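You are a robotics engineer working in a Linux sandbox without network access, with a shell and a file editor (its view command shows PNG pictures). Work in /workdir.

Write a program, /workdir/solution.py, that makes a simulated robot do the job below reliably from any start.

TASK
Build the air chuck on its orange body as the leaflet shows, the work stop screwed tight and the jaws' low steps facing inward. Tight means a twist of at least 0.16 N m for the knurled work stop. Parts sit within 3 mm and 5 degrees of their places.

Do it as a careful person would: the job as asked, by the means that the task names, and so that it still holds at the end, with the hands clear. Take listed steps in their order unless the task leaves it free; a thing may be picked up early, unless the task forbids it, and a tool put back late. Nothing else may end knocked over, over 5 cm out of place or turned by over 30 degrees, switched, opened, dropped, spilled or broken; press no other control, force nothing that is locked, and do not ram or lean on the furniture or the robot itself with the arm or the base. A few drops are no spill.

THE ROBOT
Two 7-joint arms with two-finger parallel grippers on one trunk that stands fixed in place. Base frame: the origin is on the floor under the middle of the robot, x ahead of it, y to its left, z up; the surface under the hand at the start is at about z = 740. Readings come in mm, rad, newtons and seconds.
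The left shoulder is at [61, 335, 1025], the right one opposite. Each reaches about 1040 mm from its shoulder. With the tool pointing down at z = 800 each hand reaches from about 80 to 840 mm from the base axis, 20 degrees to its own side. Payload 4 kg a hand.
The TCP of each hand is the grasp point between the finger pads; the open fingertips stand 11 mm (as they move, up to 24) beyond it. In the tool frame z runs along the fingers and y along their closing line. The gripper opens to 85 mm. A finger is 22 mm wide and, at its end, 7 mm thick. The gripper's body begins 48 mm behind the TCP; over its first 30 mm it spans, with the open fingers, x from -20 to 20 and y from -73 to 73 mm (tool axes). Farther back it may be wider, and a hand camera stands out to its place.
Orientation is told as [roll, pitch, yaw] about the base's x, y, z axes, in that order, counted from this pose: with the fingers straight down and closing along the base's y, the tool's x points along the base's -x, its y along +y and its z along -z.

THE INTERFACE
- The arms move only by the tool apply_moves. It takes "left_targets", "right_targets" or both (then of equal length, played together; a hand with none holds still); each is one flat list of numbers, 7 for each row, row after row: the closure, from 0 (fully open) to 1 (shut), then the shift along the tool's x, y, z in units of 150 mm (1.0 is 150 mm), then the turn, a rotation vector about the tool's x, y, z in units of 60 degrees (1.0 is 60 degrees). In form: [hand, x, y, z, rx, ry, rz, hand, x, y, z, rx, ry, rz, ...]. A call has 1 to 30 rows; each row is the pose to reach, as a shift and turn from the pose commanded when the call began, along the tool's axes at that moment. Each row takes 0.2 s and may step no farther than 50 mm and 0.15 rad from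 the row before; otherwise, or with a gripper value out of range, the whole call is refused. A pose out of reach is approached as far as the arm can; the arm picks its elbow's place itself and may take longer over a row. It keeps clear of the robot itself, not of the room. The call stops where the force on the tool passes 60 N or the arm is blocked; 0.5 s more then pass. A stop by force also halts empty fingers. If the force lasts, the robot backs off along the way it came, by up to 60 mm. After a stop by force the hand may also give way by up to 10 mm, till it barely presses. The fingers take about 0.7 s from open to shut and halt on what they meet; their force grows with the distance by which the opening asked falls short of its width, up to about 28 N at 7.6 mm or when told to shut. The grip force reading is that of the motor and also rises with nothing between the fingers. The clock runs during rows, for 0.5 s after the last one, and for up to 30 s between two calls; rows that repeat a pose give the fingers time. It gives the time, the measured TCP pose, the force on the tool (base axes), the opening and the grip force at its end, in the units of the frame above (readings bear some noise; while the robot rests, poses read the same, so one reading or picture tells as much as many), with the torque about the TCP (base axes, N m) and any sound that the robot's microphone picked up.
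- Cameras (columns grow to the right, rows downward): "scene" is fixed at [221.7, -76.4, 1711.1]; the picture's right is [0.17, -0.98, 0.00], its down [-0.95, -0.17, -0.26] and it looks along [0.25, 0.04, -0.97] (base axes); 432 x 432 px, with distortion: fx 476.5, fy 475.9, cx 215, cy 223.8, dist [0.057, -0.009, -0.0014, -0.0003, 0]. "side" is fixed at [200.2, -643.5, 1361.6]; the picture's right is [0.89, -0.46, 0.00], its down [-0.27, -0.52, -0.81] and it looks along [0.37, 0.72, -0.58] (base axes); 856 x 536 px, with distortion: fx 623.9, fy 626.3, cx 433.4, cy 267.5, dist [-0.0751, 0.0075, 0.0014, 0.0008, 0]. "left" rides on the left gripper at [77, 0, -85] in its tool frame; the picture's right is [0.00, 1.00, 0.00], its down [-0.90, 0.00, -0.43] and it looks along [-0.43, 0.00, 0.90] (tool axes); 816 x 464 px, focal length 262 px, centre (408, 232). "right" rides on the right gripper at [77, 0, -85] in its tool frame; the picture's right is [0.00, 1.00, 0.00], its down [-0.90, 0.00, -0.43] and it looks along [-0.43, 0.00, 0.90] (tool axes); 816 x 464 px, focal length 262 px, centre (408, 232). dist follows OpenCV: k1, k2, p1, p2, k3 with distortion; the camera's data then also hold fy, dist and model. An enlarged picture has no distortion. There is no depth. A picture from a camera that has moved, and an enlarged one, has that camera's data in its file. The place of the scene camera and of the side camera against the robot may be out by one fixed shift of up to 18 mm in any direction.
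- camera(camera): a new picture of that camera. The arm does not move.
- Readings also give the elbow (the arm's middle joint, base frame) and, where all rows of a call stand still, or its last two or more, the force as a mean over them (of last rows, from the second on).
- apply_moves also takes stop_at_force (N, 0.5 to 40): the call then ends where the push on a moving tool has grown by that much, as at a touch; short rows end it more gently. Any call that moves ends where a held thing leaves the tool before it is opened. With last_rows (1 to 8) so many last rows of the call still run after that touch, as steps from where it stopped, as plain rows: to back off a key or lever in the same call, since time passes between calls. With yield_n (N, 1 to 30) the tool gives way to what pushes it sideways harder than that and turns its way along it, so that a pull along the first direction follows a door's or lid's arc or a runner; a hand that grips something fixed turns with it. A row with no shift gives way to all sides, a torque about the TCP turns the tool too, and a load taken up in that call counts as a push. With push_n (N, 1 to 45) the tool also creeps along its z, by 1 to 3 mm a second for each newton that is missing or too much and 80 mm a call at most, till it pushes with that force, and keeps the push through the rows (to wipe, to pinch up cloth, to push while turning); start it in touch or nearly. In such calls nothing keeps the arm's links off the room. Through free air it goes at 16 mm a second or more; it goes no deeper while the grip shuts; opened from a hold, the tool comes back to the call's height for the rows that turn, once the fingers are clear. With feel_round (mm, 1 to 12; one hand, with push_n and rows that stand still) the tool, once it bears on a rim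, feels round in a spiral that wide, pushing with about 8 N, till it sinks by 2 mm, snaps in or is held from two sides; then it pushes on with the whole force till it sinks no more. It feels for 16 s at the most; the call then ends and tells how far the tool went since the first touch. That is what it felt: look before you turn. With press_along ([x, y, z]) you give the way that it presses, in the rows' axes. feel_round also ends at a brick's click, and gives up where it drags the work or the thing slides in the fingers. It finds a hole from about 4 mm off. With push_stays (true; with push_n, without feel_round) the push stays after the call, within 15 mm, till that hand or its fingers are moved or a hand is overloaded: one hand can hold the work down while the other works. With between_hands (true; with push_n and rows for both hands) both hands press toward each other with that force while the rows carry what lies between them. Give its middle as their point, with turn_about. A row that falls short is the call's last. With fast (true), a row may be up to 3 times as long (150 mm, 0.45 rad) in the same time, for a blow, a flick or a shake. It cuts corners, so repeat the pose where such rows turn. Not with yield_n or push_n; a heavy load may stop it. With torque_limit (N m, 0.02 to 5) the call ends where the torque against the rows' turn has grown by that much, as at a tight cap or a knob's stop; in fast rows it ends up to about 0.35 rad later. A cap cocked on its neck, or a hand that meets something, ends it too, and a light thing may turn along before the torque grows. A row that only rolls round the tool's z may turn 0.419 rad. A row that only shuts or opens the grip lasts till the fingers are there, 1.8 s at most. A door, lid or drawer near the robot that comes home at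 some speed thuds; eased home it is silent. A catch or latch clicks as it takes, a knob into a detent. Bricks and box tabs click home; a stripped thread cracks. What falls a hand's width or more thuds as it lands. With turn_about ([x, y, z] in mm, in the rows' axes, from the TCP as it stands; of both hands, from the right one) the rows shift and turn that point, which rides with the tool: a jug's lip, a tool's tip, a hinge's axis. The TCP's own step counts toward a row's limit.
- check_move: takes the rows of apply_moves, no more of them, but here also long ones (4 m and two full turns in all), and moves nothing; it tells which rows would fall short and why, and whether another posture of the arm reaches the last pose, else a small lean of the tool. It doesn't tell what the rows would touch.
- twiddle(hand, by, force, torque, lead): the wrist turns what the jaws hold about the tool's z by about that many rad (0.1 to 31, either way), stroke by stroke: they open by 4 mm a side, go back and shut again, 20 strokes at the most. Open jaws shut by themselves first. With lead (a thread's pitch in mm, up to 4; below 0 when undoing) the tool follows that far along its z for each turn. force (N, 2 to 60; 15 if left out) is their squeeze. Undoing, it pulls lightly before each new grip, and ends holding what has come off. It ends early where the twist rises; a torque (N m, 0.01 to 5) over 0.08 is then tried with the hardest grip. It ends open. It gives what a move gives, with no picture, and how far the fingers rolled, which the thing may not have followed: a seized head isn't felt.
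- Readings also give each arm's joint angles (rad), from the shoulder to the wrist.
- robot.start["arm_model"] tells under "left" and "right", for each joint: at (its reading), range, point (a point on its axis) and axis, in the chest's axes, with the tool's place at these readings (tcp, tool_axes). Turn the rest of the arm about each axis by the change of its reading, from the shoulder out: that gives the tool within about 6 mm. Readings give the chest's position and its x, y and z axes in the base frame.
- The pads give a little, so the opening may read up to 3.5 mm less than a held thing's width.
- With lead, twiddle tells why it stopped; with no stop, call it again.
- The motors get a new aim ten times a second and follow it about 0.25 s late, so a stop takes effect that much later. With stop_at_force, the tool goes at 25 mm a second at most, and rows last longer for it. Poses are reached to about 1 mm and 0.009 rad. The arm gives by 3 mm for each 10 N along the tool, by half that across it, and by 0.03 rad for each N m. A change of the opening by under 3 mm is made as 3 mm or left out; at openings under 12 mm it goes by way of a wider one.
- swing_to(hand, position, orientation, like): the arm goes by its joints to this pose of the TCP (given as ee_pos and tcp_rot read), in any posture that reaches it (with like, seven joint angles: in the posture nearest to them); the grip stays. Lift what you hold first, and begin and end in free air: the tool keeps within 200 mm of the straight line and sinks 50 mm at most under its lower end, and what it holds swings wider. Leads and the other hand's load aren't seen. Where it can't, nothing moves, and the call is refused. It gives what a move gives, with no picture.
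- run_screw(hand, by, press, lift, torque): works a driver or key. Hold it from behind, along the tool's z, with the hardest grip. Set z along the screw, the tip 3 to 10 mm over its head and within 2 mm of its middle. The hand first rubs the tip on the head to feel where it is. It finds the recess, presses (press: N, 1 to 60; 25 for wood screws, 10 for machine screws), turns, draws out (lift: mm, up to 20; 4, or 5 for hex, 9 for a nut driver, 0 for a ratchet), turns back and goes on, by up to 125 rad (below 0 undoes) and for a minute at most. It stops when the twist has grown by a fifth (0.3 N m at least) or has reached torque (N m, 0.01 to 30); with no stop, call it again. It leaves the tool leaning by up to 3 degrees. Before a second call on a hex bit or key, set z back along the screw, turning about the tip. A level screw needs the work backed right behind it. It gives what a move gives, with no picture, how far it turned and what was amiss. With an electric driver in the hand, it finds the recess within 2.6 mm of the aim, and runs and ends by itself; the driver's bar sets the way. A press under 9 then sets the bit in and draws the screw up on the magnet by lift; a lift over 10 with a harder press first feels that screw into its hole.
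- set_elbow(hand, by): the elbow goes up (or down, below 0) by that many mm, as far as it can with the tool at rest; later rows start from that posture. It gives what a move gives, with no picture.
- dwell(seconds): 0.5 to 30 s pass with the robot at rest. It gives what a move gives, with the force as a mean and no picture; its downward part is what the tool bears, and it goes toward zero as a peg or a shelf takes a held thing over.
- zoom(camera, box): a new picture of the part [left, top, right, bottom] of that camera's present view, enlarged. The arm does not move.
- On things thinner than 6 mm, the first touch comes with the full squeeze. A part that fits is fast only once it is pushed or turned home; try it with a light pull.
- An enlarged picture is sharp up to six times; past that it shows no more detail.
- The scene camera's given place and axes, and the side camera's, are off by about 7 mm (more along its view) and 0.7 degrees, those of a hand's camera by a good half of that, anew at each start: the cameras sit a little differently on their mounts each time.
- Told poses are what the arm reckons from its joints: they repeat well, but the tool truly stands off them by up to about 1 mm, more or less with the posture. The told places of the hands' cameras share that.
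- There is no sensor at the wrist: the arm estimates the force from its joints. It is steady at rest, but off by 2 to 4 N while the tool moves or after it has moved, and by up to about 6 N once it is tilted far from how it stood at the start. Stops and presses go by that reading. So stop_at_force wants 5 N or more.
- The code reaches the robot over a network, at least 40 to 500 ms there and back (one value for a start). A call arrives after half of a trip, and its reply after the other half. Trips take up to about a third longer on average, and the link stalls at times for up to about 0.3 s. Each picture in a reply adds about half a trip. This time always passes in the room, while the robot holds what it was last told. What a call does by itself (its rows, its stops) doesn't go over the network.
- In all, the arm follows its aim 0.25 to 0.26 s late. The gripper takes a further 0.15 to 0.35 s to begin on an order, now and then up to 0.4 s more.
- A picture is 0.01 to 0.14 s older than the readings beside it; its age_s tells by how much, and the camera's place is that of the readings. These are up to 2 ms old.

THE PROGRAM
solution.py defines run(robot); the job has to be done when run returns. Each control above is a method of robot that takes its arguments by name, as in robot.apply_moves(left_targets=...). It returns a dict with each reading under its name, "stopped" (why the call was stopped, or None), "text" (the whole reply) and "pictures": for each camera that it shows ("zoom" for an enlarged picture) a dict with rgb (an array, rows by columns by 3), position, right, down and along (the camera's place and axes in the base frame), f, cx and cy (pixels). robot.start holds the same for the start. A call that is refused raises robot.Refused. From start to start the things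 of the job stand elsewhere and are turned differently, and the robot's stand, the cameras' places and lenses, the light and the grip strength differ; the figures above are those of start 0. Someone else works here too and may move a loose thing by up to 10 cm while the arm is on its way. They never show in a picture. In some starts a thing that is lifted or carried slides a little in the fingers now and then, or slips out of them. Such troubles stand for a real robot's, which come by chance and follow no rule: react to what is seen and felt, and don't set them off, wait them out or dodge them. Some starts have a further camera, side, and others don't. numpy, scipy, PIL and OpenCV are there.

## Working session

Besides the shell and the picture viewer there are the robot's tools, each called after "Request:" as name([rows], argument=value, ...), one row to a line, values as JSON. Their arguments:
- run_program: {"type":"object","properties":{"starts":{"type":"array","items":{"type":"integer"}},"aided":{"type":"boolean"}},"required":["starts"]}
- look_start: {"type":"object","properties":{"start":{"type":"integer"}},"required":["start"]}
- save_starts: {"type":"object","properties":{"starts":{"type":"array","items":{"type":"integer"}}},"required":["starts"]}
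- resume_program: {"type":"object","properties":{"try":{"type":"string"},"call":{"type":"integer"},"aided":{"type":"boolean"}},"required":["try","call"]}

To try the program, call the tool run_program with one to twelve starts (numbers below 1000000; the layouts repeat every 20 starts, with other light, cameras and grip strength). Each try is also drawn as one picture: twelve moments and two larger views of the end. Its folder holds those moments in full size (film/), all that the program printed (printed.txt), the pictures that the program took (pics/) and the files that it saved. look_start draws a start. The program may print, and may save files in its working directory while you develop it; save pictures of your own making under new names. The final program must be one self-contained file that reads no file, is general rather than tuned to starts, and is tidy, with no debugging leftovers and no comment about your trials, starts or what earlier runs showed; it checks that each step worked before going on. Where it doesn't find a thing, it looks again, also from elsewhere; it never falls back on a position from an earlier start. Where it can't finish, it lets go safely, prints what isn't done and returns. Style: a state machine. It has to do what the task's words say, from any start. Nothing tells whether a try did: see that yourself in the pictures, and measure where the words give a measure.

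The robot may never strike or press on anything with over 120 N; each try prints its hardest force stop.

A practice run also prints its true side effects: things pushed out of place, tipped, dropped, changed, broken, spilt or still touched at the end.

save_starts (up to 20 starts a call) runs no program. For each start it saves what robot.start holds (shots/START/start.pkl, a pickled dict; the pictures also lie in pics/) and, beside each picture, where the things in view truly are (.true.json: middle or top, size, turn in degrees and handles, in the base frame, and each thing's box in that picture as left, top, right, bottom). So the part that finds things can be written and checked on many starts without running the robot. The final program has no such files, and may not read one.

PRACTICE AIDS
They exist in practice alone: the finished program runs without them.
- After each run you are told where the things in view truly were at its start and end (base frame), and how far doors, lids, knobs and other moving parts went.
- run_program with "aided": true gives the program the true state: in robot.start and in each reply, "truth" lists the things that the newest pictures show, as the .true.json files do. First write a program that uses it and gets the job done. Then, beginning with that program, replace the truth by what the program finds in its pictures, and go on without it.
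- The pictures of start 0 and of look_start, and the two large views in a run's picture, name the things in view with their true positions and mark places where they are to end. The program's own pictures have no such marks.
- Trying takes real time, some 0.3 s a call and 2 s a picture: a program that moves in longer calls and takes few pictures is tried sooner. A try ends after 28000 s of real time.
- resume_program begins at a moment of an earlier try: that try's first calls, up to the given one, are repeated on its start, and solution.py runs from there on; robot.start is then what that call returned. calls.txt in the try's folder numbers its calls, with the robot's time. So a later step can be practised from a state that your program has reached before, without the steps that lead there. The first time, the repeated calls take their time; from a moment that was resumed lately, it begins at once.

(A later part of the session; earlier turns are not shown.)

```bash
cd /workdir && ls && wc -l src/* dev/*.py solution.py && ls runs 2>/dev/null; ls -d */ 
```

```text
dev
pics
runs
shots
solution.py
src
start0
tmp
    67 src/a_head.py
   203 src/b_shapes.py
   250 src/c_vision.py
   161 src/d_arm.py
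   387 src/e_job.py
    63 dev/ba.py
    80 dev/ba2.py
    36 dev/base.py
    10 dev/build.py
    52 dev/dims.py
   112 dev/geo.py
    17 dev/lib.py
    14 dev/mont.py
     9 dev/show.py
    10 dev/t1.py
    19 dev/t2.py
    10 dev/t3.py
    14 dev/t4.py
    14 dev/t5.py
    18 dev/t6.py
    34 dev/t7.py
    12 dev/t8.py
    55 dev/trace.py
    18 dev/v.py
  1098 solution.py
  2763 total
002_start0
003_start0
004_start0
005_start0
006_start0
007_start1
007_start2
007_start3
007_start7
dev/
pics/
runs/
shots/
src/
start0/
tmp/
```

```bash
cd /workdir && cat src/a_head.py src/b_shapes.py
```

```text
"""Builds the air chuck: piston, master jaws, cover, work stop, top jaws.

Every part is found by fitting its edge model to pictures of the hand cameras, measured again
between the fingers, set down under a force limit and checked in its place.  Lengths are in mm,
angles in rad, and a pose is a 4 x 4 matrix in the base frame.
"""
from dataclasses import dataclass, replace
from functools import cached_property

import cv2
import numpy as np
from scipy.spatial.transform import Rotation

TAU = 2 * np.pi


# ------------------------------------------------------------------------------------- poses

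def pose(position=(0, 0, 0), turn=(0, 0, 0)):
    """Pose from a position and a rotation vector."""
    result = np.eye(4)
    result[:3, :3] = Rotation.from_rotvec(turn).as_matrix()
    result[:3, 3] = position
    return result


def upright(x, y, z, yaw=0.0):
    return pose((x, y, z), (0, 0, yaw))


def inverse(frame):
    return np.linalg.inv(frame)


def apply(frame, points):
    return np.asarray(points, float) @ frame[:3, :3].T + frame[:3, 3]


def shifted(frame, by):
    return pose(by) @ frame


def turn_of(frame):
    return Rotation.from_matrix(frame[:3, :3]).as_rotvec()


def yaw_of(frame):
    """Twist about the vertical of a roughly upright pose."""
    return np.arctan2(frame[1, 0] - frame[0, 1], frame[0, 0] + frame[1, 1])


def tilt_of(frame):
    return np.arccos(np.clip(frame[2, 2], -1, 1))


def wrap(angle, period=TAU):
    return (angle + period / 2) % period - period / 2


def norm(vector):
    return float(np.linalg.norm(vector))


def unit(vectors):
    return vectors / np.maximum(np.linalg.norm(vectors, axis=-1, keepdims=True), 1e-9)


# ------------------------------------------------------------------------------------ shapes

def segment(start, end, spacing):
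    """Points along a straight edge, each followed by its tangent."""
    start, end = np.array(start, float), np.array(end, float)
    count = max(2, int(norm(end - start) / spacing))
    points = start + np.outer(np.arange(1, count + 1) / (count + 1), end - start)
    return np.hstack([points, np.tile(unit(end - start), (count, 1))])


@dataclass
class Prism:
    """An upright box (half sizes hx, hy) or cylinder (radius hx), or a hole of that form."""
    z0: float
    z1: float
    hx: float
    hy: float = None
    x: float = 0.0
    y: float = 0.0
    top: float = 0.0        # chamfers
    bottom: float = 0.0
    hole: bool = False
    turn: float = 0.0       # about the shape's axis

    def __post_init__(self):
        self.frame = upright(0, 0, 0, self.turn) @ pose((self.x, self.y, 0))
        self.unframe = inverse(self.frame)

    def distance(self, points):
        """Signed distance, negative inside."""
        x, y, z = np.moveaxis(apply(self.unframe, points), -1, 0)
        if self.hy is None:
            side = np.hypot(x, y) - self.hx
        else:
            side = np.maximum(abs(x) - self.hx, abs(y) - self.hy)
        bevel = np.maximum(0, np.maximum(z - self.z1 + self.top, self.z0 + self.bottom - z))
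        if self.hole:
            return np.maximum(side - bevel, np.maximum(z - self.z1 - 0.5, self.z0 - z - self.bottom))
        return np.maximum(side + bevel, np.maximum(z - self.z1, self.z0 - z))

    def placed(self, edges):
        return np.hstack([apply(self.frame, edges[:, :3]), edges[:, 3:] @ self.frame[:3, :3].T])

    def outline(self, grow, z, spacing):
        hx = self.hx + grow
        if self.hy is None:
            angle = np.linspace(0, TAU, max(16, int(TAU * hx / spacing)), endpoint=False)
            cos, sin = np.cos(angle), np.sin(angle)
            return self.placed(np.c_[hx * cos, hx * sin, z + 0 * cos, -sin, cos, 0 * cos])
        hy = self.hy + grow
        corners = [(hx, hy, z), (-hx, hy, z), (-hx, -hy, z), (hx, -hy, z)]
        return self.placed(np.vstack([segment(corners[i - 1], corners[i], spacing) for i in range(4)]))

    def rims(self, spacing):
        sign = 1 if self.hole else -1
        levels = {(0, self.z1 - self.top), (sign * self.top, self.z1),
                  (0, self.z0 + self.bottom), (sign * self.bottom, self.z0)}
        return np.vstack([self.outline(grow, z, spacing) for grow, z in sorted(levels)])

    def sides(self, eye, spacing):
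        """The upright edges of a box, or the outline of a cylinder as seen from the eye."""
        if self.hy is None:
            ex, ey, _ = apply(self.unframe, eye)
            half = np.arccos(min(1, self.hx / max(np.hypot(ex, ey), 1e-6)))
            angles = np.arctan2(ey, ex) + np.array([-half, half])
            feet = self.hx * np.c_[np.cos(angles), np.sin(angles)]
        else:
            feet = [(i * self.hx, j * self.hy) for i in (-1, 1) for j in (-1, 1)]
        return self.placed(np.vstack([segment((*foot, self.z0 + self.bottom), (*foot, self.z1 - self.top), spacing)
                                      for foot in feet]))

    def hides(self, points, eye, margin):
        """Which points have this prism, grown sideways by the margin, between them and the eye."""
        start = apply(self.unframe, points)
        way = apply(self.unframe, eye) - start
        way[abs(way) < 1e-9] = 1e-9
        slabs = [(2, self.z0, self.z1)]
        near, far = np.zeros(len(start)), np.ones(len(start))
        if self.hy is None:
            length = (way[:, :2] ** 2).sum(1)
            middle = -(start[:, :2] * way[:, :2]).sum(1) / length
            square = middle ** 2 - ((start[:, :2] ** 2).sum(1) - (self.hx + margin) ** 2) / length
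            half = np.sqrt(np.maximum(square, 0))
            near, far = np.maximum(near, middle - half), np.minimum(far, middle + half)
        else:
            slabs += [(0, -self.hx - margin, self.hx + margin), (1, -self.hy - margin, self.hy + margin)]
        for axis, low, high in slabs:
            a, b = (low - start[:, axis]) / way[:, axis], (high - start[:, axis]) / way[:, axis]
            near, far = np.maximum(near, np.minimum(a, b)), np.minimum(far, np.maximum(a, b))
        return (far - near) * np.linalg.norm(way, axis=1) > 1.2


class Shape:
    """A thing made of prisms, with the edges that a camera sees on it."""
    SIGHT = np.r_[0.4, 0.8, 1.3, np.arange(2, 12, 1.0), np.arange(12, 70, 2.0)]

    def __init__(self, name, prisms, period=TAU, spacing=1.3, lines=()):
        self.name, self.period, self.spacing = name, period, spacing     # period 0: round
        self.solids = [prism for prism in prisms if not prism.hole]
        self.holes = [prism for prism in prisms if prism.hole]
        rims = np.vstack([prism.rims(spacing) for prism in prisms] + list(lines))
        self.rims = rims[self.on_an_edge(rims[:, :3])]
        self.height = max(prism.z1 for prism in self.solids)
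        self.middle = np.array([0, 0, self.height / 2])
        self.radius = np.linalg.norm(self.rims[:, :3] - self.middle, axis=1).max()

    def distance(self, points):
        result = np.min([prism.distance(points) for prism in self.solids], axis=0)
        for hole in self.holes:
            result = np.maximum(result, -hole.distance(points))
        return result

    def on_an_edge(self, points):
        """Leaves out the rims that lie buried where two prisms meet."""
        around = points[:, None] + 0.15 * np.vstack([np.eye(3), -np.eye(3)])
        distance = self.distance(around)
        return (distance.max(1) > 0.05) & (distance.min(1) < 0.05)

    def edges(self, eye, thin=1):
        """Points and tangents of the edges that the shape does not hide from the eye itself."""
        edges = np.vstack([self.rims] + [prism.sides(eye, self.spacing) for prism in self.solids])[::thin]
        sight = edges[:, None, :3] + unit(eye - edges[:, :3])[:, None] * self.SIGHT[:, None]
        return edges[self.distance(sight).min(1) > -0.06]


def threefold(**prism):
    return [Prism(turn=k * TAU / 3, **prism) for k in range(3)]


JAW_CIRCLE = 37.9           # radius of the middles of the pockets
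BODY = Shape("orange body", [
    Prism(0, 10.15, 70.85), Prism(10.15, 46, 57.77, top=0.8), Prism(46, 77.25, 4.08, top=1.05),
    Prism(30.05, 46, 15.9, top=0.85, hole=True),
    *threefold(z0=30.1, z1=46, hx=15.94, hy=10.26, x=JAW_CIRCLE, top=0.87, hole=True)], TAU / 3, 2.6)
PISTON = Shape("piston", [
    Prism(0, 15.85, 15.58, top=0.4, bottom=0.85), Prism(15.85, 37, 9.99, top=0.4),
    Prism(0, 37, 4.33, top=0.4, bottom=0.8, hole=True)], 0,
    lines=[Prism(0, 0, 15.58).outline(0, z, 1.3) for z in (6.5, 9.4)])
MASTER_JAW = Shape("master jaw", [
    Prism(0, 15.63, 15.59, 10, top=0.4, bottom=0.8), Prism(15.63, 30, 12, 7, top=0.8),
    *[Prism(30, 38, 2.51, x=x, top=0.9) for x in (-7, 7)]], np.pi)
COVER = Shape("cover", [
    Prism(0, 5.1, 57.85, top=0.4, bottom=0.4), Prism(5.1, 24, 16.9, top=0.4),
    Prism(0, 24, 10.39, top=0.35, bottom=0.8, hole=True),
    *threefold(z0=0, z1=5.1, hx=12.5, hy=7.52, x=JAW_CIRCLE, top=0.35, bottom=0.8, hole=True)], TAU / 3, 2.2)
WORK_STOP = Shape("work stop", [
    Prism(0, 14, 16, top=0.45, bottom=0.45), Prism(0, 14, 4.32, top=0.42, bottom=0.8, hole=True)], 0)
TOP_JAW = Shape("top jaw", [                     # the high step is toward +x
    Prism(0, 26, 20, 9, top=0.4, bottom=0.8), Prism(26, 40, 5.31, 8.6, x=14.27, top=0.6),
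    *[Prism(0, 26, 2.74, x=x, top=0.42, bottom=0.8, hole=True) for x in (-9.98, 4)]])


def tip_reach(opening):
    """How far the fingertips stand beyond the TCP: the fingers swing on 57 mm links."""
    return np.sqrt(57.15 ** 2 - (opening / 2 - 6) ** 2) - 32.6


def gripper(opening):
    """The gripper's bulk, in the tool frame."""
    tip, half = tip_reach(opening), opening / 2
    prisms = [Prism(-130, -48, 40, 40)]
    for side in (-1, 1):
        prisms += [Prism(tip - 37.5, tip, 11, 3.5, y=side * (half + 3.5)),
                   Prism(tip - 40, tip - 7, 8, 6, y=side * (half + 12)),
                   Prism(-70, tip - 42, 20, (76 - half) / 2, y=side * (76 + half) / 2)]
    return Shape("gripper", prisms, spacing=20)


def hand_points(opening):
    """Points on the underside of the gripper and its camera, in the tool frame."""
    tip, half = tip_reach(opening), opening / 2
    levels = [(11, half + 1, tip), (11, half + 7, tip), (11, half + 7, tip - 7), (7, half + 12, tip - 10),
              (7, half + 16, tip - 25), (14, half + 24, tip - 42), (20, half + 38, tip - 55), (20, 73, -48)]
    fingers = [(x, side * y, z) for width, y, z in levels for x in np.linspace(-width, width, 5) for side in (-1, 1)]
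    return np.array(fingers + [(x, y, -74) for x in (60, 78, 96) for y in (-22, 0, 22)])


def finger_pads(opening):
    """The clean edges of the two pads, in the tool frame."""
    tip, width, corner = tip_reach(opening), 10.97, 1.34
    rear, edges = tip - 37.4, []
    for side in (-1, 1):
        face, layer, back = (side * (opening / 2 + y) for y in (0.06, 1.63, 6.68))
        edges += [segment((width, y, rear), (width, y, tip - 5), 1) for y in (face, layer, back)]
        edges += [segment((width, layer, rear), (width, back, rear), 0.5),
                  segment((width - corner, face, tip - corner), (width - corner, back, tip - corner), 0.5),
                  segment((6, face, tip), (-6, face, tip), 1),
                  segment((-width, face, rear), (-width, face, tip - 5), 1),
                  segment((-width, face, rear), (width, face, rear), 1)]
    return Wire(np.vstack(edges))


class Wire:
    """Edges that are always in sight."""

    def __init__(self, edges):
        self.rims = edges
        self.middle, self.radius = edges[:, :3].mean(0), 20

    def edges(self, eye, thin=1):
        return self.rims[::thin]
```

```bash
cd /workdir && cat src/c_vision.py
```

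```text
# ------------------------------------------------------------------------------------ vision

@dataclass
class Fit:
    """A shape at a pose, and the share of its edges that a picture bears out."""
    shape: Shape
    pose: np.ndarray
    score: float = 0.0

    @property
    def middle(self):
        return apply(self.pose, self.shape.middle)


class View:
    """A picture from a known camera pose (x right, y down, z along the view)."""

    def __init__(self, picture, camera, screens=()):
        self.rgb, self.f = picture["rgb"], picture["f"]
        self.centre = np.array([picture["cx"], picture["cy"]]) - 0.5
        self.size = np.array(self.rgb.shape[1::-1])
        self.camera, self.eye = camera, camera[:3, 3]
        self.screens = list(screens)            # things that may hide what is looked for
        self.blurs, self.maps = {}, {}

    @cached_property
    def tones(self):
        return 16 * np.sqrt(self.rgb.astype(np.float32) + 8)

    def project(self, points):
        local = (points - self.eye) @ self.camera[:3, :3]
        return self.f * local[..., :2] / np.maximum(local[..., 2:], 1) + self.centre

    def scale(self, point):
        """Pixels for a millimetre at that point."""
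        return self.f / max((point - self.eye) @ self.camera[:3, 2], 1)

    def on_level(self, pixels, z):
        """Where the rays of these pixels meet a level plane."""
        flat = (np.asarray(pixels) - self.centre) / self.f
        rays = flat @ self.camera[:3, :2].T + self.camera[:3, 2]
        return self.eye + rays * (z - self.eye[2]) / np.minimum(rays[..., 2:], -1e-3)

    def inside(self, pixels):
        return ((pixels > 3) & (pixels < self.size - 4)).all(-1)

    def hidden(self, points, screens, margin=0.0):
        """Which points lie behind any of the screens."""
        result = np.zeros(len(points), bool)
        for screen in screens:
            undo = inverse(screen.pose)
            local, eye = apply(undo, points), apply(undo, self.eye)
            for prism in screen.shape.solids:
                result |= prism.hides(local, eye, margin)
        return result

    def blurred(self, sigma):
        """The smoothed picture, and the slope that its grain alone gives."""
        if sigma not in self.blurs:
            image = cv2.GaussianBlur(self.tones, (0, 0), sigma)
            grain = np.median(np.linalg.norm(image[::4, 2::4] - image[::4, :-2:4], axis=2)) / 2
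            self.blurs[sigma] = image, grain
        return self.blurs[sigma]

    def seen_edges(self, shape, frame, thin=1):
        """World points, pixels and picture normals of the edges in sight, and their share of all."""
        edges = shape.edges(apply(inverse(frame), self.eye), thin)
        points, tangents = apply(frame, edges[:, :3]), edges[:, 3:] @ frame[:3, :3].T
        pixels = self.project(points)
        along = self.project(points + 0.1 * tangents) - pixels
        length = np.linalg.norm(along, axis=1)
        keep = length > 0.02 * self.scale(points.mean(0))
        total = max(keep.sum(), 1)
        keep &= self.inside(pixels) & ~self.hidden(points, self.screens)
        return points[keep], pixels[keep], unit(along[keep])[:, ::-1] * (-1, 1), keep.sum() / total

    def find_edges(self, pixels, normals, span, sigma):
        """For each pixel, the step along its normal to the likeliest edge, and a weight for it."""
        image, grain = self.blurred(sigma)
        steps = np.arange(-span - 1, span + 1.01, 0.5)
        tangents = normals[:, ::-1] * (1, -1) * max(1.0, sigma)
        profile = 0
        for aside in (-1.5, 0, 1.5):
            where = ((pixels + aside * tangents)[:, None] + normals[:, None] * steps[:, None]).astype(np.float32)
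            profile = profile + cv2.remap(image, where[..., 0], where[..., 1], cv2.INTER_LINEAR,
                                          borderMode=cv2.BORDER_REPLICATE) / 3
        slope = np.linalg.norm(profile[:, 2:] - profile[:, :-2], axis=2)
        before, here, after = slope[:, :-2], slope[:, 1:-1], slope[:, 2:]
        floor = max(2.5 * grain, 0.8 / sigma)
        peaks = (here >= before) & (here > after) & (here > np.maximum(floor, 0.1 * slope.max(1, keepdims=True)))
        merit = peaks * np.sqrt(here) * np.exp(-0.5 * (steps[2:-2] / (0.45 * span)) ** 2)
        best = np.arange(len(pixels)), merit.argmax(1)
        bend = np.minimum(before[best] - 2 * here[best] + after[best], -1e-6)
        step = steps[2:-2][best[1]] + np.clip(0.25 * (before[best] - after[best]) / bend, -0.25, 0.25)
        return step, (merit[best] > 0) * np.minimum(1, here[best] / (3 * floor))

    def refine(self, shape, start, spread, pivot=None, slack=1.5, anchor=None):
        """Fits a shape that is within slack of the start.  The spread tells how far it may be
        turned about, and shifted along, the axes of the pivot from the anchor."""
        anchor = start if anchor is None else anchor
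        pivot = pose(apply(anchor, shape.middle)) if pivot is None else pivot
        relative = inverse(pivot) @ start @ inverse(anchor) @ pivot
        change, frame = np.r_[turn_of(relative), relative[:3, 3]], start
        stiffness = np.diag(1 / np.square(spread))
        scale = self.scale(apply(start, shape.middle))
        widest = max(3.0, slack * scale)
        spans = [max(2.0, widest * 0.68 ** k) for k in range(int(np.log(widest / 2) / 0.38) + 3)]
        for span in spans:
            points, pixels, normals, _ = self.seen_edges(shape, frame, 2 if span > 4 else 1)
            if len(points) < 12:
                return Fit(shape, frame)
            step, weight = self.find_edges(pixels, normals, round(span), max(0.6, round(span / 3) / 2))
            local = (points - self.eye) @ self.camera[:3, :3]
            pull = np.c_[normals, -(normals * local[:, :2]).sum(1) / local[:, 2]] * self.f / local[:, 2:]
            pull = pull @ self.camera[:3, :3].T
            jacobian = np.hstack([np.cross(points - apply(pivot, change[3:]), pull) @ pivot[:3, :3],
                                  pull @ pivot[:3, :3]])
            move = np.zeros(6)
            for tolerance in span * np.array([0.8, 0.5, 0.3, 0.25, 0.25]):
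                trust = weight / (1 + ((step - jacobian @ move) / tolerance) ** 2) ** 2 / (4 * tolerance ** 2)
                move = np.linalg.solve(jacobian.T @ (trust[:, None] * jacobian) + stiffness,
                                       jacobian.T @ (trust * step) - stiffness @ change)
            change = change + move
            frame = pivot @ pose(change[3:], change[:3]) @ inverse(pivot) @ anchor
        return Fit(shape, frame, self.score(shape, frame))

    def score(self, shape, frame):
        """The share of the shape's edges in sight that the picture shows."""
        points, pixels, normals, share = self.seen_edges(shape, frame)
        if len(points) < 12:
            return 0.0
        step, weight = self.find_edges(pixels, normals, 2, 0.6)
        return float(np.mean((abs(step) < 1.0) * np.minimum(1, 2 * weight))) * min(1, share / 0.25)

    def evidence(self, fit):
        """The length of a fit's edges that the picture shows, less a half of those that it lacks."""
        return (1.5 * fit.score - 0.5) * len(self.seen_edges(fit.shape, fit.pose)[0]) * fit.shape.spacing

    def edge_maps(self, shrink):
        """The shrunken picture's edge strength in eight directions."""
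        if shrink not in self.maps:
            small = cv2.resize(cv2.GaussianBlur(self.tones, (0, 0), 0.6 * shrink), None, fx=1 / shrink,
                               fy=1 / shrink, interpolation=cv2.INTER_LINEAR)
            dx, dy = cv2.Sobel(small, -1, 1, 0) / 8, cv2.Sobel(small, -1, 0, 1) / 8
            strength = np.sqrt((dx ** 2 + dy ** 2).sum(2)) + 1e-3
            strong = strength / (strength + 5) * strength / cv2.dilate(strength, np.ones((3, 3)))
            self.maps[shrink] = np.stack([
                cv2.GaussianBlur(strong * (np.linalg.norm(dx * np.cos(a) + dy * np.sin(a), axis=2) / strength) ** 6,
                                 (0, 0), 0.8) for a in np.arange(8) * np.pi / 8])
        return self.maps[shrink]

    def slide(self, shape, frame, reach):
        """Slides a guess over its level, up to reach, to where its edges agree best with the picture."""
        middle = apply(frame, shape.middle)
        scale = self.scale(middle)
        shrink = max(1, round(scale * min(shape.radius / 28, 1.4)))
        maps = self.edge_maps(shrink)
        _, pixels, normals, share = self.seen_edges(shape, frame, 3)
        if share < 0.2:
            return Fit(shape, frame)
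        count = int(np.ceil(reach * scale / shrink))
        padded = np.pad(maps, ((0, 0), (count, count), (count, count)))
        windows = np.lib.stride_tricks.sliding_window_view(padded, (2 * count + 1,) * 2, axis=(1, 2))
        cells = np.clip(np.round((pixels + 0.5) / shrink - 0.5).astype(int), 0, np.array(maps.shape[:0:-1]) - 1)
        bins = np.round(np.arctan2(normals[:, 1], normals[:, 0]) / (np.pi / 8)).astype(int) % 8
        votes = windows[bins, cells[:, 1], cells[:, 0]].mean(0)
        row, column = np.unravel_index(votes.argmax(), votes.shape)
        moved = self.on_level(self.project(middle) + shrink * (np.array([column, row]) - count), middle[2])
        return Fit(shape, shifted(frame, moved - middle), float(votes.max()))

    def search(self, guesses, reach, spread, keep=3):
        """The best fit that grows from any of the guesses."""
        slid = sorted((self.slide(guess.shape, guess.pose, reach) for guess in guesses), key=lambda fit: -fit.score)
        fits = [self.refine(fit.shape, fit.pose, spread, slack=max(2.5, fit.shape.radius / 14)) for fit in slid[:keep]]
        return max(fits, key=lambda fit: fit.score)


class TableMap:
    """A view redrawn from straight above."""
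    CELL = 2.5
    XS, YS = np.arange(150, 920, CELL), np.arange(-620, 620, CELL)

    def __init__(self, view, table, height):
        self.view = view
        self.points = np.stack(np.meshgrid(self.XS, self.YS, table + height, indexing="ij"), -1)[:, :, 0]
        pixels = view.project(self.points).astype(np.float32)
        self.feet = view.on_level(pixels, table)
        self.seen = view.inside(pixels) & (unit(view.eye - self.points)[..., 2] > 0.6)
        self.seen &= ~self.behind(view.screens, self.seen, 3)
        self.tones = np.log(cv2.remap(view.rgb, pixels[..., 0], pixels[..., 1], cv2.INTER_LINEAR) + np.float32(12))

    def behind(self, screens, cells, margin):
        result = np.zeros_like(cells)
        result[cells] = self.view.hidden(self.feet[cells], screens, margin)
        return result

    def depth(self, cells):
        """How far each cell lies within the marked ones."""
        return self.CELL * cv2.distanceTransform(cells.astype(np.uint8), cv2.DIST_L2, 5)

    def peaks(self, values, least, gap):
        """The points and values of the peaks, the highest first, each gap(value) from the next."""
        values, found = values.copy(), []
        while values.max() > least:
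            cell = np.unravel_index(values.argmax(), values.shape)
            found.append((self.points[cell], float(values[cell])))
            values[np.linalg.norm(self.points - self.points[cell], axis=2) < gap(values[cell])] = 0
        return found

    def orange_spots(self):
        red, green, blue = np.moveaxis(self.tones, 2, 0)
        orange = np.clip(np.minimum(red - blue, 4 * (red - green)) - 0.5, 0, 0.8) * self.seen
        return [point for point, _ in self.peaks(cv2.GaussianBlur(orange, (0, 0), 14), 0.06, lambda _: 130)[:3]]

    def patches(self, cells, least):
        """The connected patches of the marked cells that are at least that large."""
        _, labels, figures, _ = cv2.connectedComponentsWithStats(cells.astype(np.uint8), connectivity=4)
        areas = figures[1:, cv2.CC_STAT_AREA] * self.CELL ** 2
        return [labels == label + 1 for label in np.flatnonzero(areas > least)]

    def bare(self, middle):
        """The bare table: wide, smooth patches of the colour that is commonest round the middle."""
        def alike(difference, hue, shade):
            brightness = difference.mean(-1, keepdims=True)
            return (np.linalg.norm(difference - brightness, axis=-1) < hue) & (abs(brightness[..., 0]) < shade)

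        tones = cv2.GaussianBlur(self.tones, (0, 0), 0.8)
        slope = np.linalg.norm(cv2.morphologyEx(tones, cv2.MORPH_GRADIENT, np.ones((3, 3))), axis=2)
        smooth = self.patches(self.seen & (slope < 0.06 + 2 * np.median(slope[self.seen])), 3000)
        near = np.linalg.norm(self.points - middle, axis=2) < 300
        if not smooth:
            return np.zeros_like(near)
        colour = np.median(tones[max(smooth, key=lambda patch: (patch & near).sum())], axis=0)
        core = np.any([patch for patch in smooth if alike(np.median(tones[patch], axis=0) - colour, 0.13, 0.35)], axis=0)
        weight = core.astype(np.float32)
        local = cv2.blur(tones * weight[..., None], (25, 25)) / (cv2.blur(weight, (25, 25))[..., None] + 1e-6)
        return np.any(self.patches(core | self.seen & alike(self.tones - local, 0.09, 0.25), 1500), axis=0)

    def loose_spots(self, middle, known):
        """The blots on the bare table that are neither large nor a known thing."""
        bare = self.bare(middle)
        explained = self.behind(known, ~bare, 4)
        other = ~bare & ~explained
        cells = self.seen & other & (self.depth(self.depth(other) < 68) > 72)
        spots = []
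        for point, radius in self.peaks(cv2.GaussianBlur(self.depth(cells), (0, 0), 0.8), 6.3, lambda r: r + 14):
            ring = self.seen & (abs(np.linalg.norm(self.points - point, axis=2) - radius - 16) < 4)
            if (~other[ring]).sum() > 0.5 * ring.sum():
                spots.append((point, radius))
        return spots
```

```bash
cd /workdir && cat src/d_arm.py
```

```text
# -------------------------------------------------------------------------------------- arms

class Fault(Exception):
    """A step did not work."""


DOWN = np.diag([-1.0, 1, -1, 1])        # turns an upright pose into a tool that points down
OPEN, SHUT = 85.0, 0.0


def pointing_down(x, y, z, yaw=0.0):
    return upright(x, y, z, yaw) @ DOWN


def told_pose(picture):
    result = pose(picture["position"])
    result[:3, :3] = Rotation.from_matrix(np.c_[picture["right"], picture["down"], picture["along"]]).as_matrix()
    return result


def turned(frame, turn, about):
    """The pose turned by a rotation vector about a point."""
    return pose(about, turn) @ pose(-np.asarray(about, float)) @ frame


def lean_of(frame):
    """The rotation vector that tips the vertical into the pose's z."""
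    return unit(np.cross((0, 0, 1), frame[:3, 2])) * tilt_of(frame)


class Arm:
    """One arm with its gripper and its camera."""
    WRIST = (0, 0, -310)                # the wrist's middle in the tool frame
    NEAREST, FARTHEST = 265, 716        # its distance from the shoulder

    def __init__(self, robot, name):
        self.robot, self.name, start = robot, name, robot.start
        self.side = 1 if name == "left" else -1
        self.shoulder = np.add(start["chest position"], start["arm_model"][name]["point"][1])
        self.yaw, self.asked = 0.0, OPEN
        self.read(start)
        self.lens = start["pictures"][name]
        self.told_mount = inverse(self.tool) @ told_pose(self.lens)
        self.mount = self.told_mount

    def read(self, reply):
        self.reply = reply
        self.tool = pose(reply[self.name + "_ee_pos"])
        self.tool[:3, :3] = Rotation.from_euler("xyz", reply[self.name + "_tcp_rot"]).as_matrix() @ DOWN[:3, :3]
        self.opening = reply[self.name + "_grip_width"]
        self.yaw += wrap(yaw_of(self.tool @ DOWN) - self.yaw)

    @property
    def position(self):
        return self.tool[:3, 3]

    # reach

    def bearing(self, point):
        return np.arctan2(point[1] - self.shoulder[1], point[0] - self.shoulder[0])

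    def twist(self, tool):
        """How far the wrist is wound from where the camera faces the shoulder: 0 to a full turn."""
        return (self.side * (yaw_of(tool @ DOWN) - self.bearing(apply(tool, self.WRIST))) + 0.1) % TAU - 0.1

    def wound(self, point, twist):
        """The tool pointing down at a point with that twist of the wrist."""
        return pointing_down(*point, self.bearing(point) + self.side * twist)

    def stretch(self, tool):
        return norm(apply(tool, self.WRIST) - self.shoulder)

    def reaches(self, tool):
        return self.NEAREST <= self.stretch(tool) <= self.FARTHEST

    def leaning(self, tool):
        """The pose, leaned about the TCP as far as it takes to bring the wrist within reach."""
        axis = unit(np.cross(tool[:3, 3] - self.shoulder, (0, 0, 1)))
        way = 1 if self.stretch(tool) > self.FARTHEST else -1
        for angle in np.arange(0, 0.4, 0.01):
            result = turned(tool, way * angle * axis, tool[:3, 3])
            if self.reaches(result):
                return result
        return tool

    # motion

    def send(self, poses, **options):
        rows = []
        for target in poses:
            step = inverse(self.tool) @ target
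            rows += [1 - self.asked / OPEN, *step[:3, 3] / 150, *turn_of(step) / (np.pi / 3)]
        self.read(self.robot.apply_moves(**{self.name + "_targets": [float(value) for value in rows]}, **options))

    def path(self, target, step):
        """Poses along the straight way to the target, turning the way that the wrist can go."""
        here, there = self.tool @ DOWN, target @ DOWN
        yaw = self.yaw + wrap(yaw_of(there) - self.yaw)
        twist = self.side * (yaw - self.bearing(apply(target, self.WRIST)))
        if not -0.25 < twist < TAU - 0.05:
            yaw += self.side * (self.twist(target) - twist)
        start, end = np.r_[here[:3, 3], lean_of(here), self.yaw], np.r_[there[:3, 3], lean_of(there), yaw]
        change = end - start
        count = int(np.ceil(max(norm(change[:3]) / step, norm(change[3:]) / 0.14, 1)))
        return [pose(at[:3], at[3:6]) @ pointing_down(0, 0, 0, at[6]) for at in np.linspace(start, end, count + 1)[1:]]

    def approach(self, target, step=40.0, **options):
        """Moves toward the target.  True if nothing stopped the arm on its way."""
        while True:
            poses = self.path(target, step)
            stage = poses[:18]
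            self.send(stage + stage[-1:] * (2 if len(poses) <= 18 else 0), **options)
            miss = inverse(self.tool) @ stage[-1]
            if self.reply["stopped"] or norm(miss[:3, 3]) > 8 or norm(turn_of(miss)) > 0.04:
                return False
            if len(poses) <= 18:
                return True

    def go(self, target, step=40.0, **options):
        if not self.approach(target, step, **options):
            raise Fault(f"the {self.name} arm stopped short: {self.reply['stopped'] or 'out of reach'}")

    def rise_to(self, z):
        if self.position[2] < z - 2:
            self.go(self.leaning(shifted(self.tool, (0, 0, z - self.position[2]))), 25)

    def set_fingers(self, opening):
        self.asked = float(np.clip(opening, SHUT, OPEN))
        self.send([self.tool])

    # sight

    def view(self, picture, screens=()):
        self.tool[:3, :3] = told_pose(picture)[:3, :3] @ self.told_mount[:3, :3].T
        return View(picture, self.tool @ self.mount, [Fit(gripper(self.opening), self.tool.copy()), *screens])

    def look(self):
        return self.view(self.robot.camera(camera=self.name)["pictures"][self.name])

    def zoom(self, point, radius, screens=()):
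        """An enlarged view of what lies within that radius of a point."""
        whole = View(self.lens, self.tool @ self.mount)
        half = whole.size / 2 * np.clip(2 * radius * whole.scale(point) / whole.size[1], 1 / 6, 1)
        middle = np.clip(whole.project(point), half, whole.size - half)
        box = [int(round(edge)) for edge in (*(middle - half), *(middle + half))]
        return self.view(self.robot.zoom(camera=self.name, box=box)["pictures"]["zoom"], screens)

    def calibrate(self):
        """Finds where the camera truly sits from the look of the open fingers."""
        pads = finger_pads(self.opening - 0.2)
        view = self.zoom(apply(self.tool, pads.middle), 42)
        view.screens = []
        sight = unit(apply(self.tool, pads.middle) - view.eye)
        guesses = [Fit(pads, shifted(self.tool, depth * sight)) for depth in np.arange(-16, 17, 4)]
        fit = view.search(guesses, 14, (0.005, 0.005, 0.005, 10, 10, 10), keep=4)
        if fit.score < 0.6:
            raise Fault(f"the {self.name} camera does not show the fingers clearly")
        miss = apply(inverse(self.tool) @ fit.pose, pads.middle) - pads.middle
        self.mount = shifted(self.mount, -miss)
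```

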